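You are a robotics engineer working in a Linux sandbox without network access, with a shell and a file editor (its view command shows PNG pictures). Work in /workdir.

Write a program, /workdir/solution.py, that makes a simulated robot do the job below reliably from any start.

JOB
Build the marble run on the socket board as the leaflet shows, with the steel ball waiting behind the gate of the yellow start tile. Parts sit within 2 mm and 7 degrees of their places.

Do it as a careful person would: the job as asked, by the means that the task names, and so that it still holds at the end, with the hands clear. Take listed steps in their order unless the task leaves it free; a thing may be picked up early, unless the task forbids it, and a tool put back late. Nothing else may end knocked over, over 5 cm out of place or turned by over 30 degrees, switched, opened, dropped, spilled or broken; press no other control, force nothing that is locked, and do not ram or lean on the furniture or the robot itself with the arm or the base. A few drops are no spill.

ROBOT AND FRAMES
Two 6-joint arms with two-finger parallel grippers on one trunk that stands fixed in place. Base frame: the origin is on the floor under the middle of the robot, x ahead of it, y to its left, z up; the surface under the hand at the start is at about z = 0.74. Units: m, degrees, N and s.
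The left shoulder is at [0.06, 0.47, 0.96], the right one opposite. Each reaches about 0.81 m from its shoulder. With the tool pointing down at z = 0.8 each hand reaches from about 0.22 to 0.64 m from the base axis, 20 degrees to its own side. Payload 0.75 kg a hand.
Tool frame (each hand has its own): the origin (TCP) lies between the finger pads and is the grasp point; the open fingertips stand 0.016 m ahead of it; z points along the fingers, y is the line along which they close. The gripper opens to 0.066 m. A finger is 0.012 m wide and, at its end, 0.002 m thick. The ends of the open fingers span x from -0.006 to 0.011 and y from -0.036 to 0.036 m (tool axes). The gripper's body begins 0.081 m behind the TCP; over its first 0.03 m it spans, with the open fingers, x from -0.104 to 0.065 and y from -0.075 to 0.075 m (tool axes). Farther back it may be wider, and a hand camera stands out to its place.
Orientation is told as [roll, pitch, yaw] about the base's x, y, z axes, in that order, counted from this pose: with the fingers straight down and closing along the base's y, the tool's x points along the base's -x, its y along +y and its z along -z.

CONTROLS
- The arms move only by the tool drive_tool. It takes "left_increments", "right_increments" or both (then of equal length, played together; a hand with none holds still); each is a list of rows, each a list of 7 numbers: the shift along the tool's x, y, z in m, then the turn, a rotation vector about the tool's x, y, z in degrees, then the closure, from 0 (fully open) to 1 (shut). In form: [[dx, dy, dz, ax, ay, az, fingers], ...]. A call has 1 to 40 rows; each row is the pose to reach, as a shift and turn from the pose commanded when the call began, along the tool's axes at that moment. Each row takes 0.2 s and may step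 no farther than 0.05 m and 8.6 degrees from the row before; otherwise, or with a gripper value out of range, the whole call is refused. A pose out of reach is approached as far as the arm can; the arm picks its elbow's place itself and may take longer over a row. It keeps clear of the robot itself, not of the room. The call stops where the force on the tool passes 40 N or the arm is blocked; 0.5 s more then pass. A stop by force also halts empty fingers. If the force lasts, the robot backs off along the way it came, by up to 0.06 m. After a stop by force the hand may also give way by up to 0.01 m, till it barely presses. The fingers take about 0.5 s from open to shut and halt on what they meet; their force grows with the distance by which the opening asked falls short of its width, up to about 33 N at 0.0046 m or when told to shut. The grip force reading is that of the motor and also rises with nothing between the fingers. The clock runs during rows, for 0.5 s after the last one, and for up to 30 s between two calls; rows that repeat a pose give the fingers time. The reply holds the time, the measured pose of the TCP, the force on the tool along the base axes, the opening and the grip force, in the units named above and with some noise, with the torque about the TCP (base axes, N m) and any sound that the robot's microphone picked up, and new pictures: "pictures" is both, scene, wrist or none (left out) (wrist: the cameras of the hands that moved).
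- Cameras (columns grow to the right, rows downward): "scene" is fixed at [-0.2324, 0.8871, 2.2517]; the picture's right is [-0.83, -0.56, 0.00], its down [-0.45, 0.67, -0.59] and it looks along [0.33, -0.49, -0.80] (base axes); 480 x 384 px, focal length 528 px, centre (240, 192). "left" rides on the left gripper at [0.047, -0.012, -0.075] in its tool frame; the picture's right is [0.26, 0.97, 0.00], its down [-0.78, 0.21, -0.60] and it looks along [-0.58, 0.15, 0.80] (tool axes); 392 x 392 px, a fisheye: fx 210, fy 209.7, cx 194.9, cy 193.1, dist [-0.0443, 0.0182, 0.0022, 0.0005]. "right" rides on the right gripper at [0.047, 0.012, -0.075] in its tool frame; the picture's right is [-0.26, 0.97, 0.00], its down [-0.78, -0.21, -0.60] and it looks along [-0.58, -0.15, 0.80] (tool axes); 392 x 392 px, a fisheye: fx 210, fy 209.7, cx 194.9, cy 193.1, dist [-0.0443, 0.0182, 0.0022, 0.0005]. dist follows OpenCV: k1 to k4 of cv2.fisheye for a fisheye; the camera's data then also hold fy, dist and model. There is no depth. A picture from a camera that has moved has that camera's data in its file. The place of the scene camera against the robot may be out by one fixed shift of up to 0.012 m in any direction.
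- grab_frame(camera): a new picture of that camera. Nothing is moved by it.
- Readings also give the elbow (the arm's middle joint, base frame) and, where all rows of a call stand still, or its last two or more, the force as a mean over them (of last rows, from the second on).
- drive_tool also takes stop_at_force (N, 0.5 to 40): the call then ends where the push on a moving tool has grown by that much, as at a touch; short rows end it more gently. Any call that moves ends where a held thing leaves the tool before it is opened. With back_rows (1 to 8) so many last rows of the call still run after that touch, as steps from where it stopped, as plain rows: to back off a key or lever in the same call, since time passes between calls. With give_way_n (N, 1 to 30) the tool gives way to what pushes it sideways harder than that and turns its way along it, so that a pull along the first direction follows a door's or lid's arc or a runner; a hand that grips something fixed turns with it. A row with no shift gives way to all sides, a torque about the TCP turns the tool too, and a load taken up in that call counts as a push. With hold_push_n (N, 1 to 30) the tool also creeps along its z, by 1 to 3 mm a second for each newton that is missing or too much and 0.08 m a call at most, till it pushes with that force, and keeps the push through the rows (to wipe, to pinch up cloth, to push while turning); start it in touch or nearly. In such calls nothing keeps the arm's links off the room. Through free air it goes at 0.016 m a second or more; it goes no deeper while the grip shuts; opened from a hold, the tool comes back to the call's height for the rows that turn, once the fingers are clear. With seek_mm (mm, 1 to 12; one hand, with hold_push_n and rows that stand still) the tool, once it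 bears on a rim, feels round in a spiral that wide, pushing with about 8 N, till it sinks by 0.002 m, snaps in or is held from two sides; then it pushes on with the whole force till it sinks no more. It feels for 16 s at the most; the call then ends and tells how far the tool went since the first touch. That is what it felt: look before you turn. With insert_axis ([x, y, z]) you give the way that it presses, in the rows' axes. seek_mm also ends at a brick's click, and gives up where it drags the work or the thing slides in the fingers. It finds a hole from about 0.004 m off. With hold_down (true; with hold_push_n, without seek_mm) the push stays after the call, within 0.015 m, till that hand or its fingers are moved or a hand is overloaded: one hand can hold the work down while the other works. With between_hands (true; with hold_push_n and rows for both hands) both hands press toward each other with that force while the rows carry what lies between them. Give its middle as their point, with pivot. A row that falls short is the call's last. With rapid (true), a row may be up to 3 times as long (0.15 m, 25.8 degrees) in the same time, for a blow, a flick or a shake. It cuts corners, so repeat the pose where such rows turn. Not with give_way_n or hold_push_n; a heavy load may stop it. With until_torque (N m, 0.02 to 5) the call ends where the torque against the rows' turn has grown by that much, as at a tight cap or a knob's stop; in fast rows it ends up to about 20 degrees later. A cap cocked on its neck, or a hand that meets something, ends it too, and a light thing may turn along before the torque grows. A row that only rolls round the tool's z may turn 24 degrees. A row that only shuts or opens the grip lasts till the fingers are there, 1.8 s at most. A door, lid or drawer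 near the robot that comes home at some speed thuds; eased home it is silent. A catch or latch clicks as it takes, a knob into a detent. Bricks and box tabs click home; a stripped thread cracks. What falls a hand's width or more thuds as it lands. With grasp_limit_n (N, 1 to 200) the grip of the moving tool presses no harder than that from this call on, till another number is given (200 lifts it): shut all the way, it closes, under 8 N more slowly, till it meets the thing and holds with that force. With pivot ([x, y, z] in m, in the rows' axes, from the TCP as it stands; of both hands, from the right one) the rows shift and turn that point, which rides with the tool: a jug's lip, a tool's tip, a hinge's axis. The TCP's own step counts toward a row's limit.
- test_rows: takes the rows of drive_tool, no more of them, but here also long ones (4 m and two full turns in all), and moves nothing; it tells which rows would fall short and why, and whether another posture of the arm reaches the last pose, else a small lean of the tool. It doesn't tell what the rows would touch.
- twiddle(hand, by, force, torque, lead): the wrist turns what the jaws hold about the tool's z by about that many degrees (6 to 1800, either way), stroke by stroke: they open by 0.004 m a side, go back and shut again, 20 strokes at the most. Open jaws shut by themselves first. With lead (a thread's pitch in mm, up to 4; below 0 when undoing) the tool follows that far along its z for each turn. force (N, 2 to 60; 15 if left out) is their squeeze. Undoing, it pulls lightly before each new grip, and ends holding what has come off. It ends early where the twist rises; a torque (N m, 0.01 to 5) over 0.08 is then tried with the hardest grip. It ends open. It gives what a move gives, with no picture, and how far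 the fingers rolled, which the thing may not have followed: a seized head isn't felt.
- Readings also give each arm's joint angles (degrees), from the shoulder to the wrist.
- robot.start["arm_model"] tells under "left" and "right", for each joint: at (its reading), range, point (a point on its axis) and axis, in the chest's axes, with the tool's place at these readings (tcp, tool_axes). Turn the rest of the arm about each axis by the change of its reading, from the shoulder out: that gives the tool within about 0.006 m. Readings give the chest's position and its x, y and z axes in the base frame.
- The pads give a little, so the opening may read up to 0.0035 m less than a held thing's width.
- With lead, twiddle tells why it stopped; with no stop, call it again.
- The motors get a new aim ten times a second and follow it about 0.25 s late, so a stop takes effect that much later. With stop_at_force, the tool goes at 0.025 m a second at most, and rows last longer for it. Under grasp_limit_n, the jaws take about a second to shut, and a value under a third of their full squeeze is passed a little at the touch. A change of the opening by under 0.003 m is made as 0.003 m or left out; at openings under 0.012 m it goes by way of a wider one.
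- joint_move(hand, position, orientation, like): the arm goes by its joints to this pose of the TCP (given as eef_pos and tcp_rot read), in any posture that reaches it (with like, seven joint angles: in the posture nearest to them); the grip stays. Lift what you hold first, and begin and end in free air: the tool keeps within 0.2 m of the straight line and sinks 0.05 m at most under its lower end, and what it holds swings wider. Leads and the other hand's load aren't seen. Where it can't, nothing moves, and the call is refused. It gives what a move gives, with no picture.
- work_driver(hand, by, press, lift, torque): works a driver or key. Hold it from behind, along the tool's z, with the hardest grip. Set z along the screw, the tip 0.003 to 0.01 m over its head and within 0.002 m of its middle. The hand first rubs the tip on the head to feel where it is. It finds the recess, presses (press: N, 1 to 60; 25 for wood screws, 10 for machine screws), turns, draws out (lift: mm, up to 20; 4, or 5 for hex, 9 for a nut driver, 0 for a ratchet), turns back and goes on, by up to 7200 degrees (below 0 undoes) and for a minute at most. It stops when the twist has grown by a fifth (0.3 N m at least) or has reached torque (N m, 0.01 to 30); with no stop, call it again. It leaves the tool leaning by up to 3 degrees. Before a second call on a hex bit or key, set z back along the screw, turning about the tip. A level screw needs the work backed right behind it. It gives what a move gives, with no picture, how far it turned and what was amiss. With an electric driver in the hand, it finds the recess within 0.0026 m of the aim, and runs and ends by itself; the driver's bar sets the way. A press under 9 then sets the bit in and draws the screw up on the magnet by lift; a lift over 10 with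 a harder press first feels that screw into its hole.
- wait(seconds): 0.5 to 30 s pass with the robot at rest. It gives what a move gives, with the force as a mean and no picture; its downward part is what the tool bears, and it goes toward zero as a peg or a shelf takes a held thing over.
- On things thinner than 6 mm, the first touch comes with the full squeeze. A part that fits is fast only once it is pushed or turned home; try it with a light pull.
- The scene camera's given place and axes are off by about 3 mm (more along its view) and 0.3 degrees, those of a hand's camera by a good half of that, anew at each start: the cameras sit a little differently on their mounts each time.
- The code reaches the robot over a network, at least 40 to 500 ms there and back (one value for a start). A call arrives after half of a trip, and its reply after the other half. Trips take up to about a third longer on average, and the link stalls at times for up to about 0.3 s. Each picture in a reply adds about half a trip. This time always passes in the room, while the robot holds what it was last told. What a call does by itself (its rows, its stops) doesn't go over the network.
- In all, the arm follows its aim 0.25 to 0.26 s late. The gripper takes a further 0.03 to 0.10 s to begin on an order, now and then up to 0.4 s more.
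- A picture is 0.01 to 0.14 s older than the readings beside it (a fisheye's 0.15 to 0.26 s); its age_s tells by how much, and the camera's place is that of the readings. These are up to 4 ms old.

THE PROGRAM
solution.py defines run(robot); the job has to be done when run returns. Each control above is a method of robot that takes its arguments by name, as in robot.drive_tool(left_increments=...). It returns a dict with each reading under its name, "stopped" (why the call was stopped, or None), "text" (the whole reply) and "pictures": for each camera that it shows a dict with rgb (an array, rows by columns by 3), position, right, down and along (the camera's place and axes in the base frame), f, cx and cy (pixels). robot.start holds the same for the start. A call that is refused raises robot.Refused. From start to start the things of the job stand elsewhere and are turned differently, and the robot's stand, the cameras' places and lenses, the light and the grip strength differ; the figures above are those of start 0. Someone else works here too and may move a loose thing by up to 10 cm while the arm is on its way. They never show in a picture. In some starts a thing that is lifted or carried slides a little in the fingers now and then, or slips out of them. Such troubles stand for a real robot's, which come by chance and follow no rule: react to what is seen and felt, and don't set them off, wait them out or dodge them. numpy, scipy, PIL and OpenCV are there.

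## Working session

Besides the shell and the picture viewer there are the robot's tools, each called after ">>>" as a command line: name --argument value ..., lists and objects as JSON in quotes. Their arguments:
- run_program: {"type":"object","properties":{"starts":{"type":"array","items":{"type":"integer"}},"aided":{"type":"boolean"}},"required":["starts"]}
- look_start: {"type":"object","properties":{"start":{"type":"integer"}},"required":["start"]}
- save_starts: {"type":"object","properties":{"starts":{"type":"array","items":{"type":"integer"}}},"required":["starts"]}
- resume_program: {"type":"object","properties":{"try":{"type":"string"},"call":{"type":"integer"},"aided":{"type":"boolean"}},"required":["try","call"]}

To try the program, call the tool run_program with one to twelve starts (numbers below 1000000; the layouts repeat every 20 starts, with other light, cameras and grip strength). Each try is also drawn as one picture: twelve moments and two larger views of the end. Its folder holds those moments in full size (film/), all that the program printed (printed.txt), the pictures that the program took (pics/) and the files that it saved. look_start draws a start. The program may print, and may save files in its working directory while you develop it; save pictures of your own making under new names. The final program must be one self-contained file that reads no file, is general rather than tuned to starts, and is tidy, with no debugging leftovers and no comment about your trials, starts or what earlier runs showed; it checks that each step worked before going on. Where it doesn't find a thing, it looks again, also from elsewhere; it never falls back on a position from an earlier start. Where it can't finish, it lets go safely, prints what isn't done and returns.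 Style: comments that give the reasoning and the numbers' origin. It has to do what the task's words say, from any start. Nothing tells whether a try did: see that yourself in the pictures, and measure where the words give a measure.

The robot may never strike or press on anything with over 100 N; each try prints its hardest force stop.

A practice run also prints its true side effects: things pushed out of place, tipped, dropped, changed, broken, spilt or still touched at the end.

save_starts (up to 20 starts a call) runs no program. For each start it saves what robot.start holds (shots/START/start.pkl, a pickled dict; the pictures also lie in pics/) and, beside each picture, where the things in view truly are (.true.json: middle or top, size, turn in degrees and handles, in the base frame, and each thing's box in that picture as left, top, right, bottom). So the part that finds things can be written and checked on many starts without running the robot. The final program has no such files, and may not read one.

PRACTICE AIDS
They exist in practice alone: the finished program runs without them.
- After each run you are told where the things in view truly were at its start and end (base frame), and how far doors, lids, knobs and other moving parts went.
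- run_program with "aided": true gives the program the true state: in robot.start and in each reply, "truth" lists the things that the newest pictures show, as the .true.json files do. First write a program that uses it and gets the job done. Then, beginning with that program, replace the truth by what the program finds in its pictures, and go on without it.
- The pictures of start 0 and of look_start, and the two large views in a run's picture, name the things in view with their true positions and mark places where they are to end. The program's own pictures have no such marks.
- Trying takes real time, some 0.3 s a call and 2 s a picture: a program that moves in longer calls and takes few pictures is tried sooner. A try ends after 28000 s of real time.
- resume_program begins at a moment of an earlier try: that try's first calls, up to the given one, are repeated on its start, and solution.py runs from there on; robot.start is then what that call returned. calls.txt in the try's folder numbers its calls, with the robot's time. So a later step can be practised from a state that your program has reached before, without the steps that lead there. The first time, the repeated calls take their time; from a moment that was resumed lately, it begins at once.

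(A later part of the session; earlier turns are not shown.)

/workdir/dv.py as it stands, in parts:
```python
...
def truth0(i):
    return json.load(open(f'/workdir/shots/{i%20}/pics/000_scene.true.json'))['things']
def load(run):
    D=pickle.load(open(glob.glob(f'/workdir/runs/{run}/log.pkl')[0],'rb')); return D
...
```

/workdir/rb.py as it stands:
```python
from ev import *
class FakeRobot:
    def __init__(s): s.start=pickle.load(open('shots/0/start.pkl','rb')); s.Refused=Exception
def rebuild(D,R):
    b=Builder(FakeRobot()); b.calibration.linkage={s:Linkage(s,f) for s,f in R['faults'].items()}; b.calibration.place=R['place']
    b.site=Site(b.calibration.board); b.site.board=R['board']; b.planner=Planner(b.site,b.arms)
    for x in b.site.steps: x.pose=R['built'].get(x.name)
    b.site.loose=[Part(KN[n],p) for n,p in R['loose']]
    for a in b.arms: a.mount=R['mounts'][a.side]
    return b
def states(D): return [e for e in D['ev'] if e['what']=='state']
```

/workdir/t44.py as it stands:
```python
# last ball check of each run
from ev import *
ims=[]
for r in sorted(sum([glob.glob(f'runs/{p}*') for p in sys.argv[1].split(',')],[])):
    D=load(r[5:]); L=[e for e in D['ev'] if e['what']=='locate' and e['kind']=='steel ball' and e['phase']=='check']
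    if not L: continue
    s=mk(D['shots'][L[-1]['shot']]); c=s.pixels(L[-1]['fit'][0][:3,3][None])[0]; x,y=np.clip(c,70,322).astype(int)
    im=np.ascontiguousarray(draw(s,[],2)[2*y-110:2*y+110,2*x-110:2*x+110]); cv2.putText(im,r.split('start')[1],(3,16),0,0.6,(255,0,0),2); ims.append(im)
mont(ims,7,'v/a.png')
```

>>> run_program --starts '[180,181,182,183,185,186,187,188,189,194,199,204]'

```text
start 180: the program ran to its end; ended at 935 s after 497 calls; force stops 0; side effects: none; picture: runs/033_start180/film.png
truly, at the start (base frame, m): socket board middle [0.489, 0.025, 0.748], turned -94.0 degrees; teal riser middle [0.352, 0.409, 0.75], turned -83.0 degrees; teal riser middle [0.352, 0.321, 0.75], turned -101.0 degrees; teal riser middle [0.424, 0.409, 0.75], turned -70.0 degrees; teal riser middle [0.424, 0.321, 0.75], turned -87.0 degrees; teal riser middle [0.496, 0.409, 0.75], turned -106.0 degrees; teal riser middle [0.496, 0.321, 0.75], turned -78.0 degrees; teal riser middle [0.591, 0.423, 0.751], turned -98.0 degrees; teal riser middle [0.565, 0.341, 0.75], turned 95.0 degrees; yellow start tile middle [0.347, -0.361, 0.754], turned -13.0 degrees; white bend tile middle [0.436, -0.25, 0.751], turned 77.0 degrees; white bend tile middle [0.445, -0.357, 0.751], turned 12.0 degrees; orange catch tile middle [0.342, -0.254, 0.751], turned -123.0 degrees; short track rail middle [0.504, -0.249, 0.754], turned -88.0 degrees; long track rail middle [0.552, -0.299, 0.754], turned -88.0 degrees; short track rail middle [0.508, -0.353, 0.754], turned -88.0 degrees
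truly, at the end (base frame, m): socket board middle [0.489, 0.025, 0.748], turned -94.0 degrees; teal riser middle [0.449, 0.179, 0.79], turned -155.0 degrees; teal riser middle [0.449, 0.179, 0.77], turned 145.0 degrees; teal riser middle [0.449, 0.179, 0.76], turned -154.0 degrees; teal riser middle [0.449, 0.179, 0.78], turned -156.0 degrees; teal riser middle [0.548, 0.111, 0.76], turned 26.0 degrees; yellow start tile middle [0.449, 0.179, 0.803], turned -35.0 degrees; white bend tile middle [0.534, -0.068, 0.77], turned 26.0 degrees; white bend tile middle [0.547, 0.112, 0.79], turned 87.0 degrees; orange catch tile middle [0.426, -0.12, 0.76], turned -154.0 degrees; short track rail middle [0.48, -0.095, 0.766], turned 26.0 degrees; long track rail middle [0.541, 0.022, 0.781], turned 86.0 degrees; short track rail middle [0.498, 0.146, 0.796], turned -35.0 degrees; tile tray middle [0.44, -0.304, 0.746], turned -88.0 degrees; riser tray middle [0.46, 0.365, 0.744], turned -90.0 degrees; shirt basket middle [0.715, -0.555, 0.785], turned 180.0 degrees
clock 935 calls 497 shots 138

start 181: the program ran to its end; ended at 765 s after 513 calls; force stops 0; side effects: none; picture: runs/033_start181/film.png
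truly, at the start (base frame, m): socket board middle [0.541, -0.012, 0.748], turned -91.0 degrees; teal riser middle [0.402, 0.359, 0.75], turned -83.0 degrees; teal riser middle [0.402, 0.271, 0.75], turned -101.0 degrees; teal riser middle [0.474, 0.359, 0.75], turned -70.0 degrees; teal riser middle [0.474, 0.271, 0.75], turned -87.0 degrees; teal riser middle [0.546, 0.359, 0.75], turned -106.0 degrees; teal riser middle [0.543, 0.243, 0.751], turned -103.0 degrees; teal riser middle [0.641, 0.386, 0.752], turned -174.0 degrees; teal riser middle [0.618, 0.243, 0.751], turned 11.0 degrees; yellow start tile middle [0.398, -0.389, 0.754], turned -13.0 degrees; white bend tile middle [0.489, -0.278, 0.751], turned 77.0 degrees; white bend tile middle [0.496, -0.386, 0.751], turned 12.0 degrees; orange catch tile middle [0.395, -0.281, 0.751], turned -123.0 degrees; short track rail middle [0.557, -0.278, 0.754], turned -88.0 degrees; long track rail middle [0.605, -0.329, 0.754], turned -88.0 degrees; short track rail middle [0.56, -0.382, 0.754], turned -88.0 degrees
truly, at the end (base frame, m): socket board middle [0.541, -0.012, 0.748], turned -91.0 degrees; teal riser middle [0.492, 0.138, 0.76], turned -151.0 degrees; teal riser middle [0.491, 0.138, 0.77], turned -152.0 degrees; teal riser middle [0.595, 0.077, 0.77], turned -150.0 degrees; teal riser middle [0.595, 0.077, 0.76], turned -31.0 degrees; yellow start tile middle [0.491, 0.138, 0.803], turned -31.0 degrees; white bend tile middle [0.592, -0.103, 0.77], turned 29.0 degrees; white bend tile middle [0.595, 0.077, 0.79], turned 90.0 degrees; orange catch tile middle [0.487, -0.162, 0.76], turned -149.0 degrees; short track rail middle [0.543, 0.107, 0.796], turned -30.0 degrees; long track rail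 middle [0.594, -0.014, 0.781], turned -91.0 degrees; short track rail middle [0.539, -0.132, 0.766], turned -152.0 degrees; steel ball middle [0.483, 0.143, 0.812], turned 136.0 degrees; tile tray middle [0.493, -0.333, 0.746], turned -88.0 degrees; riser tray middle [0.51, 0.315, 0.744], turned -90.0 degrees
truly, parts that move: blue release key slides from 0 (shut) to 5 (open) mm: -0 at the start, -0 to -0 on the way, -0 at the end
clock 764 calls 513 shots 131

start 182: the program ran to its end; ended at 813 s after 535 calls; force stops 0; side effects: none; picture: runs/033_start182/film.png
truly, at the start (base frame, m): socket board middle [0.556, 0.005, 0.748], turned -87.0 degrees; teal riser middle [0.402, 0.359, 0.75], turned -83.0 degrees; teal riser middle [0.4, 0.243, 0.751], turned 28.0 degrees; teal riser middle [0.474, 0.359, 0.75], turned -70.0 degrees; teal riser middle [0.471, 0.287, 0.75], turned 87.0 degrees; teal riser middle [0.546, 0.359, 0.75], turned -106.0 degrees; teal riser middle [0.546, 0.271, 0.75], turned -78.0 degrees; teal riser middle [0.618, 0.359, 0.75], turned -95.0 degrees; teal riser middle [0.618, 0.271, 0.75], turned -66.0 degrees; yellow start tile middle [0.391, -0.407, 0.754], turned -13.0 degrees; white bend tile middle [0.482, -0.296, 0.751], turned 77.0 degrees; white bend tile middle [0.489, -0.404, 0.751], turned 12.0 degrees; orange catch tile middle [0.388, -0.299, 0.751], turned -123.0 degrees; short track rail middle [0.55, -0.295, 0.754], turned -88.0 degrees; long track rail middle [0.597, -0.346, 0.754], turned -88.0 degrees; short track rail middle [0.553, -0.399, 0.754], turned -88.0 degrees
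truly, at the end (base frame, m): socket board middle [0.556, 0.005, 0.748], turned -87.0 degrees; teal riser middle [0.603, 0.097, 0.76], turned -27.0 degrees; teal riser middle [0.612, -0.082, 0.76], turned -87.0 degrees; teal riser middle [0.603, 0.097, 0.78], turned -87.0 degrees; teal riser middle [0.603, 0.097, 0.77], turned -87.0 degrees; yellow start tile middle [0.495, 0.152, 0.803], turned -27.0 degrees; white bend tile middle [0.612, -0.083, 0.77], turned 33.0 degrees; white bend tile middle [0.603, 0.097, 0.79], turned 94.0 degrees; orange catch tile middle [0.512, -0.147, 0.76], turned -147.0 degrees; short track rail middle [0.561, -0.116, 0.767], turned 33.0 degrees; long track rail middle [0.608, 0.007, 0.781], turned 93.0 degrees; short track rail middle [0.55, 0.124, 0.796], turned -28.0 degrees; tile tray middle [0.484, -0.351, 0.746], turned -88.0 degrees; riser tray middle [0.51, 0.316, 0.744], turned -90.0 degrees
truly, parts that move: blue release key slides from 0 (shut) to 5 (open) mm: -0 at the start, -0 to -0 on the way, -0 at the end
Trouble: the right arm was stopped: stopped in row 9 (right hand): the held thing left the tool; the commanded pose is now the measured one
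clock 813 calls 535 shots 141

start 183: the program ran to its end; ended at 1012 s after 509 calls; force stops 0; side effects: none; picture: runs/033_start183/film.png
truly, at the start (base frame, m): socket board middle [0.557, 0.11, 0.748], turned -95.0 degrees; teal riser middle [0.404, 0.477, 0.75], turned 74.0 degrees; teal riser middle [0.401, 0.343, 0.751], turned -150.0 degrees; teal riser middle [0.474, 0.487, 0.751], turned -170.0 degrees; teal riser middle [0.473, 0.353, 0.75], turned -108.0 degrees; teal riser middle [0.546, 0.459, 0.75], turned -106.0 degrees; teal riser middle [0.546, 0.371, 0.75], turned -78.0 degrees; teal riser middle [0.618, 0.459, 0.75], turned -95.0 degrees; teal riser middle [0.618, 0.371, 0.75], turned -66.0 degrees; yellow start tile middle [0.391, -0.297, 0.754], turned -14.0 degrees; white bend tile middle [0.482, -0.187, 0.751], turned 76.0 degrees; white bend tile middle [0.489, -0.295, 0.751], turned 11.0 degrees; orange catch tile middle [0.388, -0.189, 0.751], turned -124.0 degrees; short track rail middle [0.55, -0.187, 0.754], turned -89.0 degrees; long track rail middle [0.598, -0.238, 0.754], turned -89.0 degrees; short track rail middle [0.553, -0.291, 0.754], turned -89.0 degrees
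truly, at the end (base frame, m): socket board middle [0.557, 0.11, 0.748], turned -95.0 degrees; teal riser middle [0.519, 0.264, 0.78], turned -34.0 degrees; teal riser middle [0.6, 0.016, 0.76], turned 145.0 degrees; teal riser middle [0.519, 0.264, 0.79], turned 85.0 degrees; teal riser middle [0.518, 0.264, 0.76], turned 145.0 degrees; teal riser middle [0.616, 0.195, 0.76], turned -94.0 degrees; teal riser middle [0.518, 0.264, 0.77], turned -155.0 degrees; yellow start tile middle [0.518, 0.264, 0.803], turned -35.0 degrees; white bend tile middle [0.615, 0.195, 0.79], turned 84.0 degrees; white bend tile middle [0.6, 0.016, 0.77], turned 23.0 degrees; orange catch tile middle [0.492, -0.035, 0.76], turned -155.0 degrees; short track rail middle [0.546, -0.009, 0.766], turned -154.0 degrees; long track rail middle [0.608, 0.106, 0.781], turned -94.0 degrees; short track rail middle [0.567, 0.23, 0.796], turned -35.0 degrees; tile tray middle [0.485, -0.242, 0.746], turned -89.0 degrees; riser tray middle [0.51, 0.415, 0.744], turned -90.0 degrees
clock 1012 calls 509 shots 129

start 185: the program ran to its end; ended at 767 s after 504 calls; force stops 0; side effects: none; picture: runs/033_start185/film.png
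truly, at the start (base frame, m): socket board middle [0.442, 0.001, 0.748], turned -101.0 degrees; teal riser middle [0.302, 0.359, 0.75], turned -83.0 degrees; teal riser middle [0.302, 0.271, 0.75], turned -101.0 degrees; teal riser middle [0.374, 0.359, 0.75], turned -70.0 degrees; teal riser middle [0.374, 0.271, 0.75], turned -87.0 degrees; teal riser middle [0.446, 0.359, 0.75], turned -106.0 degrees; teal riser middle [0.446, 0.271, 0.75], turned -78.0 degrees; teal riser middle [0.518, 0.359, 0.75], turned -95.0 degrees; teal riser middle [0.518, 0.271, 0.75], turned -66.0 degrees; yellow start tile middle [0.295, -0.386, 0.754], turned -17.0 degrees; white bend tile middle [0.392, -0.281, 0.751], turned 73.0 degrees; white bend tile middle [0.393, -0.389, 0.751], turned 8.0 degrees; orange catch tile middle [0.298, -0.278, 0.751], turned -127.0 degrees; short track rail middle [0.46, -0.285, 0.754], turned -92.0 degrees; long track rail middle [0.504, -0.338, 0.754], turned -92.0 degrees; short track rail middle [0.457, -0.389, 0.754], turned -92.0 degrees
truly, at the end (base frame, m): socket board middle [0.442, 0.001, 0.748], turned -101.0 degrees; teal riser middle [0.419, 0.158, 0.79], turned -161.0 degrees; teal riser middle [0.42, 0.158, 0.77], turned 138.0 degrees; teal riser middle [0.476, -0.098, 0.76], turned -161.0 degrees; teal riser middle [0.42, 0.158, 0.76], turned -161.0 degrees; teal riser middle [0.51, 0.079, 0.76], turned -101.0 degrees; teal riser middle [0.51, 0.08, 0.77], turned -101.0 degrees; teal riser middle [0.419, 0.158, 0.78], turned -162.0 degrees; yellow start tile middle [0.419, 0.158, 0.803], turned -41.0 degrees; white bend tile middle [0.476, -0.098, 0.77], turned 19.0 degrees; white bend tile middle [0.51, 0.08, 0.79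], turned 78.0 degrees; orange catch tile middle [0.362, -0.136, 0.76], turned -161.0 degrees; short track rail middle [0.465, 0.119, 0.796], turned 140.0 degrees; long track rail middle [0.493, -0.009, 0.781], turned 79.0 degrees; short track rail middle [0.42, -0.116, 0.766], turned 18.0 degrees; steel ball middle [0.413, 0.164, 0.812], turned 8.0 degrees
truly, parts that move: blue release key slides from 0 (shut) to 5 (open) mm: -0 at the start, -0 to -0 on the way, -0 at the end
Trouble: the teal riser is no longer where it was seen
clock 767 calls 504 shots 137

start 186: the program ran to its end; ended at 1039 s after 593 calls; force stops 0; side effects: none; picture: runs/033_start186/film.png
truly, at the start (base frame, m): socket board middle [0.498, 0.093, 0.748], turned 99.0 degrees; teal riser middle [0.352, 0.459, 0.75], turned -83.0 degrees; teal riser middle [0.352, 0.371, 0.75], turned -101.0 degrees; teal riser middle [0.427, 0.445, 0.75], turned -82.0 degrees; teal riser middle [0.424, 0.371, 0.75], turned -87.0 degrees; teal riser middle [0.496, 0.459, 0.75], turned -106.0 degrees; teal riser middle [0.496, 0.371, 0.75], turned -78.0 degrees; teal riser middle [0.572, 0.488, 0.751], turned 134.0 degrees; teal riser middle [0.581, 0.389, 0.75], turned -115.0 degrees; yellow start tile middle [0.366, -0.303, 0.754], turned -16.0 degrees; white bend tile middle [0.462, -0.197, 0.751], turned 74.0 degrees; white bend tile middle [0.458, -0.323, 0.751], turned -165.0 degrees; orange catch tile middle [0.368, -0.195, 0.751], turned -126.0 degrees; short track rail middle [0.53, -0.201, 0.754], turned -91.0 degrees; long track rail middle [0.575, -0.254, 0.754], turned -91.0 degrees; short track rail middle [0.528, -0.305, 0.754], turned -91.0 degrees
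truly, at the end (base frame, m): socket board middle [0.498, 0.093, 0.748], turned 99.0 degrees; teal riser middle [0.572, -0.047, 0.77], turned 38.0 degrees; teal riser middle [0.571, -0.047, 0.79], turned 39.0 degrees; teal riser middle [0.572, -0.047, 0.76], turned 99.0 degrees; teal riser middle [0.571, -0.047, 0.78], turned -141.0 degrees; yellow start tile middle [0.571, -0.046, 0.803], turned 159.0 degrees; white bend tile middle [0.433, 0.174, 0.77], turned -140.0 degrees; white bend tile middle [0.46, -0.004, 0.79], turned -82.0 degrees; orange catch tile middle [0.526, 0.249, 0.76], turned 40.0 degrees; short track rail middle [0.479, 0.211, 0.766], turned -142.0 degrees; long track rail middle [0.447, 0.085, 0.781], turned -82.0 degrees; short track rail middle [0.515, -0.025, 0.796], turned -21.0 degrees; steel ball middle [0.58, -0.05, 0.812], turned 157.0 degrees; tile tray middle [0.462, -0.253, 0.746], turned -91.0 degrees; riser tray middle [0.46, 0.415, 0.744], turned -90.0 degrees; shirt basket middle [0.715, -0.505, 0.785], turned 180.0 degrees
truly, parts that move: blue release key slides from 0 (shut) to 5 (open) mm: -0 at the start, -0 to -0 on the way, -0 at the end
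Trouble: the steel ball is no longer where it was seen
clock 1039 calls 593 shots 150

start 187: the program ran to its end; ended at 705 s after 502 calls; force stops 0; side effects: none; picture: runs/033_start187/film.png
truly, at the start (base frame, m): socket board middle [0.505, 0.029, 0.748], turned -93.0 degrees; teal riser middle [0.352, 0.409, 0.75], turned -83.0 degrees; teal riser middle [0.352, 0.321, 0.75], turned -101.0 degrees; teal riser middle [0.424, 0.409, 0.75], turned -70.0 degrees; teal riser middle [0.424, 0.321, 0.75], turned -87.0 degrees; teal riser middle [0.496, 0.409, 0.75], turned -106.0 degrees; teal riser middle [0.496, 0.321, 0.75], turned -78.0 degrees; teal riser middle [0.561, 0.432, 0.75], turned 1.0 degrees; teal riser middle [0.568, 0.321, 0.75], turned -66.0 degrees; yellow start tile middle [0.342, -0.344, 0.754], turned -18.0 degrees; white bend tile middle [0.442, -0.242, 0.751], turned 72.0 degrees; white bend tile middle [0.44, -0.35, 0.751], turned 7.0 degrees; orange catch tile middle [0.348, -0.236, 0.751], turned -128.0 degrees; short track rail middle [0.51, -0.248, 0.754], turned -93.0 degrees; long track rail middle [0.553, -0.302, 0.754], turned -93.0 degrees; short track rail middle [0.504, -0.352, 0.754], turned -93.0 degrees
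truly, at the end (base frame, m): socket board middle [0.505, 0.028, 0.748], turned -93.0 degrees; teal riser middle [0.462, 0.182, 0.76], turned -153.0 degrees; teal riser middle [0.462, 0.182, 0.77], turned -94.0 degrees; teal riser middle [0.462, 0.181, 0.79], turned -93.0 degrees; teal riser middle [0.462, 0.182, 0.78], turned -93.0 degrees; yellow start tile middle [0.462, 0.181, 0.803], turned -33.0 degrees; white bend tile middle [0.551, -0.064, 0.77], turned 26.0 degrees; white bend tile middle [0.561, 0.116, 0.79], turned 85.0 degrees; orange catch tile middle [0.444, -0.118, 0.76], turned -154.0 degrees; short track rail middle [0.512, 0.149, 0.796], turned -33.0 degrees; long track rail middle [0.556, 0.025, 0.781], turned 88.0 degrees; short track rail middle [0.497, -0.091, 0.766], turned 27.0 degrees; tile tray middle [0.441, -0.297, 0.746], turned -93.0 degrees; riser tray middle [0.46, 0.365, 0.744], turned -90.0 degrees; shirt basket middle [0.715, -0.555, 0.785], turned 180.0 degrees
clock 705 calls 502 shots 129

start 188: the program ran to its end; ended at 734 s after 480 calls; force stops 0; side effects: none; picture: runs/033_start188/film.png
truly, at the start (base frame, m): socket board middle [0.512, 0.072, 0.748], turned -87.0 degrees; teal riser middle [0.352, 0.459, 0.75], turned -83.0 degrees; teal riser middle [0.352, 0.371, 0.75], turned -101.0 degrees; teal riser middle [0.425, 0.489, 0.751], turned -105.0 degrees; teal riser middle [0.424, 0.371, 0.75], turned -87.0 degrees; teal riser middle [0.496, 0.459, 0.75], turned -106.0 degrees; teal riser middle [0.496, 0.371, 0.75], turned -78.0 degrees; teal riser middle [0.581, 0.478, 0.75], turned 87.0 degrees; teal riser middle [0.583, 0.339, 0.751], turned 144.0 degrees; yellow start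 tile middle [0.364, -0.299, 0.754], turned -15.0 degrees; white bend tile middle [0.458, -0.191, 0.751], turned 75.0 degrees; white bend tile middle [0.462, -0.299, 0.751], turned 10.0 degrees; orange catch tile middle [0.364, -0.191, 0.751], turned -125.0 degrees; short track rail middle [0.526, -0.193, 0.754], turned -90.0 degrees; long track rail middle [0.572, -0.245, 0.754], turned -90.0 degrees; steel ball middle [0.414, -0.245, 0.757], turned 90.0 degrees
truly, at the end (base frame, m): socket board middle [0.512, 0.072, 0.748], turned -87.0 degrees; teal riser middle [0.453, 0.22, 0.79], turned -147.0 degrees; teal riser middle [0.453, 0.22, 0.77], turned -146.0 degrees; teal riser middle [0.453, 0.22, 0.78], turned 154.0 degrees; teal riser middle [0.453, 0.22, 0.76], turned -146.0 degrees; teal riser middle [0.559, 0.164, 0.76], turned -87.0 degrees; teal riser middle [0.559, 0.164, 0.77], turned 93.0 degrees; yellow start tile middle [0.453, 0.22, 0.803], turned -26.0 degrees; white bend tile middle [0.568, -0.015, 0.77], turned 31.0 degrees; white bend tile middle [0.559, 0.164, 0.79], turned 92.0 degrees; orange catch tile middle [0.467, -0.08, 0.76], turned -147.0 degrees; short track rail middle [0.507, 0.192, 0.796], turned 152.0 degrees; long track rail middle [0.564, 0.073, 0.781], turned -87.0 degrees; short track rail middle [0.517, -0.047, 0.766], turned 33.0 degrees; tile tray middle [0.46, -0.245, 0.746], turned -90.0 degrees; riser tray middle [0.46, 0.415, 0.744], turned -90.0 degrees
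truly, parts that move: blue release key slides from 0 (shut) to 5 (open) mm: -0 at the start, -0 to -0 on the way, -0 at the end
clock 734 calls 480 shots 127

start 189: the program ran to its end; ended at 760 s after 478 calls; force stops 0; side effects: none; picture: runs/033_start189/film.png
truly, at the start (base frame, m): socket board middle [0.455, -0.029, 0.748], turned -89.0 degrees; teal riser middle [0.302, 0.359, 0.75], turned -83.0 degrees; teal riser middle [0.302, 0.271, 0.75], turned -101.0 degrees; teal riser middle [0.374, 0.359, 0.75], turned -70.0 degrees; teal riser middle [0.374, 0.271, 0.75], turned -87.0 degrees; teal riser middle [0.446, 0.359, 0.75], turned -106.0 degrees; teal riser middle [0.446, 0.271, 0.75], turned -78.0 degrees; teal riser middle [0.531, 0.345, 0.75], turned -123.0 degrees; teal riser middle [0.525, 0.238, 0.751], turned -30.0 degrees; yellow start tile middle [0.3, -0.401, 0.754], turned -15.0 degrees; white bend tile middle [0.393, -0.293, 0.751], turned 75.0 degrees; white bend tile middle [0.398, -0.401, 0.751], turned 10.0 degrees; orange catch tile middle [0.299, -0.293, 0.751], turned -125.0 degrees; short track rail middle [0.461, -0.294, 0.754], turned -90.0 degrees; long track rail middle [0.507, -0.346, 0.754], turned -90.0 degrees; short track rail middle [0.462, -0.398, 0.754], turned -90.0 degrees
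truly, at the end (base frame, m): socket board middle [0.455, -0.029, 0.748], turned -89.0 degrees; teal riser middle [0.401, 0.12, 0.77], turned 151.0 degrees; teal riser middle [0.508, -0.118, 0.76], turned 31.0 degrees; teal riser middle [0.401, 0.12, 0.78], turned -89.0 degrees; teal riser middle [0.401, 0.12, 0.76], turned 150.0 degrees; teal riser middle [0.506, 0.061, 0.76], turned -151.0 degrees; teal riser middle [0.506, 0.062, 0.77], turned -31.0 degrees; yellow start tile middle [0.401, 0.12, 0.803], turned -28.0 degrees; white bend tile middle [0.508, -0.118, 0.77], turned 31.0 degrees; white bend tile middle [0.506, 0.061, 0.79], turned 89.0 degrees; orange catch tile middle [0.406, -0.18, 0.76], turned -150.0 degrees; short track rail middle [0.453, 0.092, 0.796], turned -29.0 degrees; long track rail middle [0.506, -0.028, 0.781], turned -89.0 degrees; short track rail middle [0.456, -0.149, 0.766], turned -149.0 degrees; steel ball middle [0.392, 0.124, 0.812], turned 43.0 degrees; tile tray middle [0.394, -0.347, 0.746], turned -90.0 degrees
truly, parts that move: blue release key slides from 0 (shut) to 5 (open) mm: -0 at the start, -0 to -0 on the way, -0 at the end
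Trouble: the teal riser is no longer where it was seen
clock 760 calls 478 shots 131

start 194: the program ran to its end; ended at 838 s after 509 calls; force stops 0; side effects: none; picture: runs/033_start194/film.png
truly, at the start (base frame, m): socket board middle [0.548, 0.007, 0.748], turned -86.0 degrees; teal riser middle [0.402, 0.359, 0.75], turned -83.0 degrees; teal riser middle [0.404, 0.287, 0.75], turned 22.0 degrees; teal riser middle [0.474, 0.359, 0.75], turned -70.0 degrees; teal riser middle [0.474, 0.271, 0.75], turned -87.0 degrees; teal riser middle [0.546, 0.359, 0.75], turned -106.0 degrees; teal riser middle [0.546, 0.271, 0.75], turned -78.0 degrees; teal riser middle [0.618, 0.359, 0.75], turned -95.0 degrees; teal riser middle [0.618, 0.271, 0.75], turned -66.0 degrees; yellow start tile middle [0.408, -0.381, 0.754], turned -17.0 degrees; white bend tile middle [0.506, -0.276, 0.751], turned 73.0 degrees; white bend tile middle [0.506, -0.384, 0.751], turned 8.0 degrees; orange catch tile middle [0.412, -0.273, 0.751], turned -127.0 degrees; short track rail middle [0.573, -0.281, 0.754], turned -92.0 degrees; long track rail middle [0.618, -0.334, 0.754], turned -92.0 degrees; short track rail middle [0.57, -0.384, 0.754], turned -92.0 degrees
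truly, at the end (base frame, m): socket board middle [0.548, 0.007, 0.748], turned -86.0 degrees; teal riser middle [0.487, 0.153, 0.77], turned -27.0 degrees; teal riser middle [0.487, 0.153, 0.76], turned -146.0 degrees; teal riser middle [0.605, -0.08, 0.76], turned 93.0 degrees; teal riser middle [0.486, 0.153, 0.78], turned 153.0 degrees; teal riser middle [0.594, 0.1, 0.76], turned -147.0 degrees; teal riser middle [0.594, 0.099, 0.77], turned -86.0 degrees; yellow start tile middle [0.486, 0.153, 0.803], turned -27.0 degrees; white bend tile middle [0.605, -0.08, 0.77], turned 34.0 degrees; white bend tile middle [0.594, 0.1, 0.79], turned 94.0 degrees; orange catch tile middle [0.505, -0.147, 0.76], turned -148.0 degrees; short track rail middle [0.541, 0.126, 0.796], turned 153.0 degrees; long track rail middle [0.6, 0.011, 0.781], turned -87.0 degrees; short track rail middle [0.556, -0.114, 0.766], turned 34.0 degrees; steel ball middle [0.478, 0.158, 0.812], turned 61.0 degrees; tile tray middle [0.506, -0.33, 0.746], turned -92.0 degrees
Trouble: the teal riser is no longer where it was seen
clock 837 calls 509 shots 137

start 199: the program ran to its end; ended at 694 s after 471 calls; force stops 0; side effects: none; picture: runs/033_start199/film.png
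truly, at the start (base frame, m): socket board middle [0.461, 0.024, 0.748], turned -92.0 degrees; teal riser middle [0.302, 0.409, 0.75], turned -83.0 degrees; teal riser middle [0.302, 0.321, 0.75], turned -101.0 degrees; teal riser middle [0.374, 0.409, 0.75], turned -70.0 degrees; teal riser middle [0.374, 0.321, 0.75], turned -87.0 degrees; teal riser middle [0.446, 0.409, 0.75], turned -106.0 degrees; teal riser middle [0.446, 0.321, 0.75], turned -78.0 degrees; teal riser middle [0.518, 0.409, 0.75], turned -95.0 degrees; teal riser middle [0.539, 0.298, 0.751], turned 122.0 degrees; yellow start tile middle [0.312, -0.35, 0.754], turned -16.0 degrees; white bend tile middle [0.408, -0.244, 0.751], turned 74.0 degrees; white bend tile middle [0.41, -0.352, 0.751], turned 9.0 degrees; orange catch tile middle [0.314, -0.242, 0.751], turned -126.0 degrees; short track rail middle [0.476, -0.247, 0.754], turned -91.0 degrees; long track rail middle [0.521, -0.299, 0.754], turned -91.0 degrees; short track rail middle [0.474, -0.351, 0.754], turned -91.0 degrees
truly, at the end (base frame, m): socket board middle [0.461, 0.024, 0.748], turned -92.0 degrees; teal riser middle [0.414, 0.176, 0.79], turned -151.0 degrees; teal riser middle [0.414, 0.175, 0.78], turned 149.0 degrees; teal riser middle [0.414, 0.176, 0.76], turned -152.0 degrees; teal riser middle [0.516, 0.112, 0.76], turned -152.0 degrees; teal riser middle [0.516, 0.113, 0.77], turned -152.0 degrees; teal riser middle [0.414, 0.176, 0.77], turned 89.0 degrees; yellow start tile middle [0.414, 0.176, 0.803], turned -31.0 degrees; white bend tile middle [0.51, -0.068, 0.77], turned 28.0 degrees; white bend tile middle [0.516, 0.113, 0.79], turned 88.0 degrees; orange catch tile middle [0.405, -0.124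, 0.76], turned -151.0 degrees; short track rail middle [0.465, 0.145, 0.796], turned -32.0 degrees; long track rail middle [0.513, 0.021, 0.781], turned 88.0 degrees; short track rail middle [0.457, -0.096, 0.766], turned 28.0 degrees; tile tray middle [0.409, -0.299, 0.746], turned -91.0 degrees; riser tray middle [0.41, 0.365, 0.744], turned -90.0 degrees
clock 694 calls 471 shots 125

start 204: the program ran to its end; ended at 844 s after 540 calls; force stops 0; side effects: none; picture: runs/033_start204/film.png
truly, at the start (base frame, m): socket board middle [0.495, 0.097, 0.748], turned -96.0 degrees; teal riser middle [0.352, 0.459, 0.75], turned -83.0 degrees; teal riser middle [0.352, 0.371, 0.75], turned -101.0 degrees; teal riser middle [0.424, 0.459, 0.75], turned -70.0 degrees; teal riser middle [0.424, 0.371, 0.75], turned -87.0 degrees; teal riser middle [0.496, 0.459, 0.75], turned -106.0 degrees; teal riser middle [0.496, 0.371, 0.75], turned -78.0 degrees; teal riser middle [0.568, 0.459, 0.75], turned -95.0 degrees; teal riser middle [0.587, 0.354, 0.751], turned 14.0 degrees; yellow start tile middle [0.352, -0.304, 0.754], turned -9.0 degrees; white bend tile middle [0.435, -0.187, 0.751], turned 81.0 degrees; white bend tile middle [0.45, -0.294, 0.751], turned 16.0 degrees; orange catch tile middle [0.341, -0.197, 0.751], turned -119.0 degrees; short track rail middle [0.503, -0.183, 0.754], turned -84.0 degrees; long track rail middle [0.554, -0.23, 0.754], turned -84.0 degrees; short track rail middle [0.513, -0.286, 0.754], turned -84.0 degrees
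truly, at the end (base frame, m): socket board middle [0.495, 0.097, 0.748], turned -96.0 degrees; teal riser middle [0.461, 0.253, 0.79], turned -100.0 degrees; teal riser middle [0.46, 0.252, 0.77], turned 142.0 degrees; teal riser middle [0.461, 0.252, 0.76], turned -157.0 degrees; teal riser middle [0.557, 0.18, 0.77], turned 84.0 degrees; teal riser middle [0.557, 0.18, 0.76], turned -96.0 degrees; teal riser middle [0.461, 0.252, 0.78], turned -39.0 degrees; yellow start tile middle [0.461, 0.253, 0.803], turned -40.0 degrees; white bend tile middle [0.537, 0.002, 0.77], turned 25.0 degrees; white bend tile middle [0.557, 0.18, 0.79], turned 84.0 degrees; orange catch tile middle [0.427, -0.046, 0.76], turned -156.0 degrees; short track rail middle [0.51, 0.215, 0.796], turned -36.0 degrees; long track rail middle [0.547, 0.09, 0.781], turned 83.0 degrees; short track rail middle [0.482, -0.023, 0.766], turned 23.0 degrees; steel ball middle [0.454, 0.258, 0.812], turned 49.0 degrees; tile tray middle [0.442, -0.242, 0.746], turned -84.0 degrees
truly, parts that move: blue release key slides from 0 (shut) to 5 (open) mm: -0 at the start, -0 to -0 on the way, -0 at the end
clock 844 calls 540 shots 135
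```

```bash
cd /workdir && export OMP_NUM_THREADS=1 OPENBLAS_NUM_THREADS=1; timeout 300 python3 ev.py 033 | cut -c1-260; timeout 200 python3 t44.py 033 && echo montage ok
```

```text
033_start180 r1/3:L0R15.. r1/2:L15.. r2/2:L15... r3/2:L15..... r1/1:L0.. r2/1:L0.. r3/1:L0.. r4/1:L0... bend/3:R15.. bend/2:R0L15... catch/4:R0.. start/1:R0L10.. rail23:R26.. rail34:R4.. rail12:R10L6.. ball:R10L20 str3:-0.3 str2:+1.2 str4:+0.1 str1:-0.1 final:
033_start181 r1/2:L30... r2/2:L31.. r3/2:L30.. r1/3:L0R25... r1/1:L0.. r2/1:L0.. r3/1:L0... r4/1:L0.. bend/2:R5L30.. bend/3:R25.. start/1:R5L10.. catch/4:R0.. rail23:R20.. rail12:R10L40..X[-1.4 -0.3 3.3 -7.4 2.3 0.2] rail34:R0.. ball:R25L20X[nan nan nan nan na
033_start182 r1/3:L0R30.. r1/2:L25... r2/2:L25... r3/2:L25.. r1/1:L0... r2/1:L0.... r3/1:L0.... r4/1:L10.. bend/3:R30.. bend/2:R10L25.. catch/4:R0.. start/1:R10TR10L10... recover310: rail23:R16.. rail34:R8... rail12:R18L38.. ball:R35L20 str3:+0.1 str2:+0.8 str
033_start183 r1/3:L40.. r1/2:L20.. r2/2:L20.. r3/2:L20... r1/1:L0.. r2/1:L0.. r3/1:L0.. r4/1:L0.. bend/3:R15L40... bend/2:R15L20.. catch/4:R15... start/1:R15L0.. rail34:R28.. rail23:R16L28.. rail12:R20L10.. ball:R30L35 str3:-1.9 str2:-1.2 str4:+0.3 str1:-0.3 f
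033_start185 r1/2:L10... r2/2:L10... r3/2:L10.. r1/3:L0R0.. r1/1:L0..... r2/1:L0.... r3/1:L0.. r4/1:TL0.. recover198: bend/2:R0L10.. bend/3:R0.... start/1:R15L0.. catch/4:R0... rail23:R14.. rail12:R4L2.. rail34:R0.. ball:R45X[nan nan nan nan nan nan] str2:-0.3
033_start186 r1/1:L0R25.. r2/1:L0R25..... r3/1:L0R25.. r4/1:L0R25... r1/2:L15... r2/2:L15.. r3/2:L15... r1/3:L0.. start/1:R0R25.. bend/2:R15.. catch/4:R0L5.. bend/3:R0L5.. rail12:R20..X[-1.3 0.4 2.1 2.4 -1.5 0.3] rail23:R14L0.. rail34:R2L8.. ball:TR35 recover5
033_start187 r1/3:L0R20.... r1/2:L15.. r2/2:L15.. r3/2:L15.. r1/1:L0.. r2/1:L0... r3/1:L0.. r4/1:L0.. bend/3:R20.... bend/2:R0L15.. catch/4:R0.. start/1:R0L10.. rail23:R24... rail34:R0.. rail12:R14L8.. ball:R15L15 str3:-1.0 str2:-1.6 str4:-0.8 str1:+0.7 final:
033_start188 r1/3:L35... r1/2:L10.. r2/2:L10.. r3/2:L10.. r1/1:L0.. r2/1:L0.. r3/1:L0.. r4/1:L0.. bend/3:R30.. bend/2:R5L10.. catch/4:R5.. start/1:R0L5... rail23:R4L32.. rail34:R22.. rail12:R24L2.. ball:R15L20 str3:-1.8 str2:-0.5 str4:-0.1 str1:+0.8 final:
033_start189 r1/2:L15.. r2/2:L15.. r3/2:L15.. r1/3:L5TR5... recover111: r1/1:L0.. r2/1:L0.. r3/1:L0.. r4/1:L5.. bend/2:R0L15.. bend/3:R10.. start/1:R0L0.. catch/4:R0.. rail23:R10.. rail12:R6L6.. rail34:R0.. ball:R35X[nan nan nan nan nan nan] str2:-1.9 str3:+0.
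033_start194 r1/3:L0R30... r1/2:L25.. r2/2:L25.. r3/2:L25.. r1/1:L0.. r2/1:L0... r3/1:TL0... recover180: r4/1:L0.. bend/3:R30.. bend/2:R10L25.. catch/4:R0... start/1:R10L10.. rail23:R14...X[nan nan nan nan nan nan] rail34:R6.. rail12:R0L38.. ball:R20L30 str3:+
033_start199 r1/3:L0R15.. r1/2:L10.. r2/2:L10.. r3/2:L10... r1/1:L0.. r2/1:L4.. r3/1:L0... r4/1:L10.. bend/3:R15.. bend/2:R0L10.. catch/4:R0.. start/1:R0L0.. rail23:R26.. rail34:R2.. rail12:R4L0.. ball:R10L10 str3:-0.5 str2:-0.3 str4:+0.5 str1:+0.5 final:
033_start204 r1/3:L25.. r1/2:L5... r2/2:L0.... r3/2:L0.... r1/1:L0.. r2/1:L0.. r3/1:L0.. r4/1:L5.. bend/3:R30... bend/2:R5L0..... catch/4:R0... start/1:R5L0... rail34:R10..X[0.5 0.4 1.8 0.9 -1.4 0.5] rail23:R8L22.. rail12:R8L0.. ball:R15L10 str3:+1.0 str2:+0.5
montage ok
```

```bash
cd /workdir && export OMP_NUM_THREADS=1 OPENBLAS_NUM_THREADS=1; cat t49.py | head -40; timeout 200 python3 ev.py 033_start186 'ball' | cut -c1-220 | head -70
```

```text
# story of a run: approach/pick/check looks, scans that add parts, troubles
from rb import *
D=load(sys.argv[1]); old=[]
for e in D['ev']:
    w=e['what']
    if w=='locate' and e['phase'] in('approach','pick','find'):
        P=e['fit'][0]; print('  #%d %s %s %d/%d %s yaw %.0f pitch %.0f roll %.0f'%(e['shot'],e['phase'],e['kind'][:6],*e['fit'][2:],f1(P[:3,3]*1e3),yaw_of(P)/DEG,np.arcsin(P[2,0])/DEG,np.arcsin(P[2,1])/DEG))
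    elif w=='scan':
        new=[(n,p) for n,p in e['loose'] if not any(n==m and apart(p,q)<1e-6 for m,q in old)]; old=e['loose']
        if new: print('  #%d scan'%e['shot'],' '.join('%s%s'%(n[:6],f1(p[:3,3]*1e3)) for n,p in new))
    elif w=='approach': print('  LEG',gdesc(e),'final' if e['final'] else 'relay','c%.1f'%e['cost'])
    elif w=='trouble': print('T #%d n=%d'%(e['shot'],e['n']),e['text'][:90])
    elif w=='state': print('==',e['step'],e['n'])
    elif w=='check' and not e['ok']: print('  #%d check X'%e['shot'],e['name'][-12:],f1(e['miss']))

== the ball behind the gate t=860: #127 appr 13/24 [-0.4 0.4 0.0 -0.0 -0.0 -0.0]; TROUBLE(n=507) the steel ball is no longer where it was seen; #134 appr 21/24 [-0.2 1.5 0.0 -0.0 -0.0 -0.0]; #135 appr 14/24 [0.8 -0.4 0.0
  LEG R35 final c2.0 n=534; gap 11.1 held[1.2 0.3 -1.0 -0.1 0.0 0.2]
   B 183/192; #137 trac 90/99 [0.1 -0.0 -0.1 0.0 0.1 -0.0]; LU1; B 131/161; #138 trac 63/71 [-0.5 0.2 -0.2 0.0 0.0 -1.7]; B 146/172; #139 trac 89/96 [-0.0 0.1 -0.2 0.0 -0.0 -2.7]; #139 chec 16/24 [-1.5 -0.3 0.0 0.0 -0.0 
```

View /workdir/v/a.png

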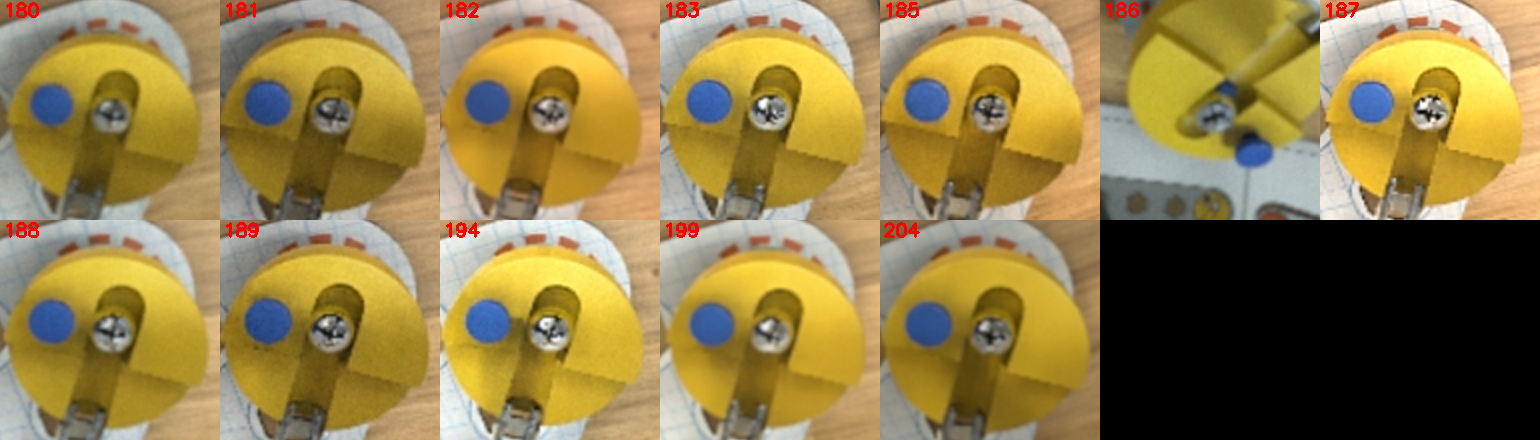

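```bash
cd /workdir && export OMP_NUM_THREADS=1 OPENBLAS_NUM_THREADS=1; timeout 300 python3 ev.py 033 | cut -c200-420; cat a1.py; cat t44.py
```

```text
.. ball:R10L20 str3:-0.3 str2:+1.2 str4:+0.1 str1:-0.1 final:X[-0.8 0.4 1.3 1.8 -0.9 -0.0]
3.3 -7.4 2.3 0.2] rail34:R0.. ball:R25L20X[nan nan nan nan nan nan] str2:+0.7 str3:-0.1 str1:-7.4-0.3 str4:+2.1 final:
l34:R8... rail12:R18L38.. ball:R35L20 str3:+0.1 str2:+0.8 str4:-0.0 str1:+0.5 final:
20L10.. ball:R30L35 str3:-1.9 str2:-1.2 str4:+0.3 str1:-0.3 final:
L2.. rail34:R0.. ball:R45X[nan nan nan nan nan nan] str2:-0.3 str3:-0.1 str1:-0.1 str4:+0.3 final:
2.4 -1.5 0.3] rail23:R14L0.. rail34:R2L8.. ball:TR35 recover507:X[-1.0 -0.4 1.6 -0.4 -2.0 -0.5] str1:-7.0+0.1 str2:-0.6 str4:+1.1 str3:+0.9 final:X[-0.3 -0.3 2.1 -0.9 -2.4 -0.6]
.. ball:R15L15 str3:-1.0 str2:-1.6 str4:-0.8 str1:+0.7 final:
all:R15L20 str3:-1.8 str2:-0.5 str4:-0.1 str1:+0.8 final:
34:R0.. ball:R35X[nan nan nan nan nan nan] str2:-1.9 str3:+0.1 str1:+1.6 str4:-0.5 final:
an nan nan nan] rail34:R6.. rail12:R0L38.. ball:R20L30 str3:+0.2 str2:+0.7 str4:-1.2 str1:-0.3 final:
ll:R10L10 str3:-0.5 str2:-0.3 str4:+0.5 str1:+0.5 final:
 rail23:R8L22.. rail12:R8L0.. ball:R15L10 str3:+1.0 str2:+0.5 str4:+0.5 str1:-3.3 final:
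from ev import *
D=load(sys.argv[1]); ks=[int(k) for k in sys.argv[2].split(',')]
S=int(sys.argv[3]) if len(sys.argv)>3 else 3; crop=int(sys.argv[4]) if len(sys.argv)>4 else 100; over=int(sys.argv[5]) if len(sys.argv)>5 else 1
ims=[]
for k in ks:
    im=show(D,k,S,crop or None,over=bool(over)); cv2.putText(im,str(k),(5,20),0,0.7,(255,0,0),2); ims.append(im)
mont(ims,int(sys.argv[6]) if len(sys.argv)>6 else 3,'v/a.png')
# last ball check of each run
from ev import *
ims=[]
for r in sorted(sum([glob.glob(f'runs/{p}*') for p in sys.argv[1].split(',')],[])):
    D=load(r[5:]); L=[e for e in D['ev'] if e['what']=='locate' and e['kind']=='steel ball' and e['phase']=='check']
    if not L: continue
    s=mk(D['shots'][L[-1]['shot']]); c=s.pixels(L[-1]['fit'][0][:3,3][None])[0]; x,y=np.clip(c,70,322).astype(int)
    im=np.ascontiguousarray(draw(s,[],2)[2*y-110:2*y+110,2*x-110:2*x+110]); cv2.putText(im,r.split('start')[1],(3,16),0,0.6,(255,0,0),2); ims.append(im)
mont(ims,7,'v/a.png')
```

```bash
cd /workdir && cat t52.py; cat t34.py; python3 - <<'EOF'
import json,glob,numpy as np
rows=[]
for s in range(20):
    T={}
    for f in glob.glob(f'shots/{s}/**/*.true.json',recursive=True):
        d=json.load(open(f)); d=d if isinstance(d,list) else d.get('things',d)
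        for t in d: T.setdefault(t['name'],t)
    if s==0: print(T['socket board'])
    g=lambda n:(np.r_[np.array(T[n]['middle'][:2])*1e3,T[n].get('turn',T[n].get('turn_deg',0))] if n in T else np.full(3,np.nan))
    b,r,t=g('socket board'),g('riser tray'),g('tile tray')
    print(s,b.round(),r.round(),(b-r)[:2].round(),(t-r)[:2].round(),t[2])
EOF
```

```text
# the whole plan for made-up layouts
from rb import *
b=Builder(FakeRobot()); TT=truth0(10)
def layout(seed):
    r=np.random.default_rng(seed); off=r.choice([-0.05,0,0.05],2); flip=r.random()<float(sys.argv[3])
    board=level(*(np.array([0.5,0.048])+off+r.uniform(-1,1,2)*(0.025,0.03)),0.756,(r.uniform(-14,14)+(90 if flip else -90))*DEG)
    tray=level(*(np.array([0.447,-0.293])+off+r.uniform(-1,1,2)*(0.018,0.012)),0,r.uniform(-6,6)*DEG)@shift(-0.458,0.28)
    parts=[]
    for t in TT:
        if t['name'] in KN:
            k=KN[t['name']]; p=level(*t['centre'][:2],TABLE_Z+k.sought_at[0],t['yaw']*DEG)
            parts.append(Part(k,shift(*off)@p if k is RISER else tray@p))
    if not any(p.kind is BALL for p in parts): parts.append(Part(BALL,tray@level(0.412,-0.279,0.757)))
    return board,parts
for i in range(int(sys.argv[1]),int(sys.argv[2])):
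    board,parts=layout(i); b.site=S=Site(board); b.planner=P=Planner(S,b.arms); out=[]; S.loose=parts; worst=0
    for x in S.steps:
        seat=S.board@x.seat(); parts=[p for p in S.loose if p.kind is x.kind]; o=''; bad=False
        for _ in range(4):
            if not parts: o+='nopart'; bad=True; break
            try: leg=P.best_leg(parts,seat)
            except Trouble: o+='NONE'; bad=True; break
            tool=leg.goal@leg.grip; o+='%s%.0f'%(leg.arm.side[0].upper(),np.degrees(np.arccos(-tool[2,2])))
            if leg.final:
                S.loose.remove(leg.part)
                if leg.cost>15: bad=True; o+='(c%.0f)'%leg.cost
                break
            leg.part.pose=leg.goal; parts=[leg.part]
        else: bad=True; o+='LOOP'
        x.pose=x.seat()
        try: P.view(x.kind,seat)
        except Trouble: o+='NOVIEW'; bad=True
        if bad: out.append(x.name.replace('riser ','r').replace(' of tower ','/').replace('the ','').replace('rail from tower ','R').replace(' to ','').replace(' tile','').replace('white ','').replace('orange ','').replace('yellow ','').replace(' behind gate','')+':'+o)
    for x in S.steps:
        if isinstance(x.kind,Tile):
            try: P.grip_in_place(x)
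            except Trouble: out.append('nogrip'+x.name[-1])
    print('%3d'%i,f1(board[:2,3]*1e3),'%.0f'%(yaw_of(board)/DEG),' '.join(out),flush=True)
# the whole plan for each layout
from rb import *
b=Builder(FakeRobot())
for i in map(int,sys.argv[1].split(',')):
    TT=truth0(i); T=[t for t in TT if 'board' in t['name']][0]
    b.site=S=Site(level(T['centre'][0],T['centre'][1],0.756,T['yaw']*DEG)); b.planner=P=Planner(S,b.arms); out=[]
    S.loose=[Part(KN[t['name']],level(*t['centre'][:2],TABLE_Z+KN[t['name']].sought_at[0],t['yaw']*DEG)) for t in TT if t['name'] in KN]
    for x in S.steps:
        seat=S.board@x.seat(); parts=[p for p in S.loose if p.kind is x.kind]; o=''
        for _ in range(4):
            if not parts: break
            try: leg=P.best_leg(parts,seat)
            except Trouble: o+='NONE'; break
            tool=leg.goal@leg.grip; o+='%s%.0f'%(leg.arm.side[0].upper(),np.degrees(np.arccos(-tool[2,2])))
            if leg.final: S.loose.remove(leg.part); break
            leg.part.pose=leg.goal; parts=[leg.part]
        out.append(x.name.replace('riser ','r').replace(' of tower ','/').replace('the ','').replace('rail from tower ','R').replace(' to ','').replace(' tile','').replace('white ','').replace('orange ','').replace('yellow ','').replace(' behind gate','')+':'+o)
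        x.pose=x.seat()
    print('%2d'%i,' '.join(out),flush=True)
{'name': 'socket board', 'centre': [0.489, 0.026, 0.748], 'size': [0.371, 0.176, 0.016], 'yaw': -94.0, 'tilt': 0, 'foot_top_z': [0.74, 0.756], 'box': [168, 156, 254, 234]}Traceback (most recent call last):
  File "<stdin>", line 10, in <module>
  File "<stdin>", line 9, in <lambda>
KeyError: 'middle'
```

```bash
cd /workdir && export OMP_NUM_THREADS=1 OPENBLAS_NUM_THREADS=1; python3 - <<'EOF'
from rb import *
for s in range(20):
    T={t['name']:t for t in truth0(s)}
    g=lambda n:(np.r_[np.array(T[n]['centre'][:2])*1e3,T[n]['yaw']] if n in T else np.full(3,np.nan))
    b,r,t=g('socket board'),g('riser tray'),g('tile tray')
    print(s,b.round(),r.round(),(b-r)[:2].round(),(t-r)[:2].round(),t[2])
EOF
(time timeout 500 python3 t52.py 115 116 1) 2>&1 | tail -5
```

```text
0 [489.  26. -94.] [nan nan nan] [nan nan] [nan nan] nan
1 [541. -12. -91.] [nan nan nan] [nan nan] [nan nan] nan
2 [556.   5. -87.] [nan nan nan] [nan nan] [nan nan] nan
3 [557. 110. -95.] [nan nan nan] [nan nan] [nan nan] nan
4 [495.  97. -96.] [nan nan nan] [nan nan] [nan nan] nan
5 [ 442.    1. -101.] [nan nan nan] [nan nan] [nan nan] nan
6 [498.  93.  99.] [nan nan nan] [nan nan] [nan nan] nan
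7 [505.  29. -93.] [nan nan nan] [nan nan] [nan nan] nan
8 [512.  72. -87.] [nan nan nan] [nan nan] [nan nan] nan
9 [455. -29. -89.] [nan nan nan] [nan nan] [nan nan] nan
10 [520.  41. -89.] [nan nan nan] [nan nan] [nan nan] nan
11 [450.   4. -94.] [nan nan nan] [nan nan] [nan nan] nan
12 [447.  59. -86.] [nan nan nan] [nan nan] [nan nan] nan
13 [450. -20. -92.] [nan nan nan] [nan nan] [nan nan] nan
14 [548.   7. -86.] [nan nan nan] [nan nan] [nan nan] nan
15 [439.  13. -89.] [nan nan nan] [nan nan] [nan nan] nan
16 [473. 104. -89.] [nan nan nan] [nan nan] [nan nan] nan
17 [ 493.  -13. -104.] [nan nan nan] [nan nan] [nan nan] nan
18 [442.  82. -84.] [nan nan nan] [nan nan] [nan nan] nan
19 [461.  24. -92.] [nan nan nan] [nan nan] [nan nan] nan
115 [502.2 117.3] 76 R23:NONE

real	0m11.461s
user	0m10.501s
sys	0m0.643s
```

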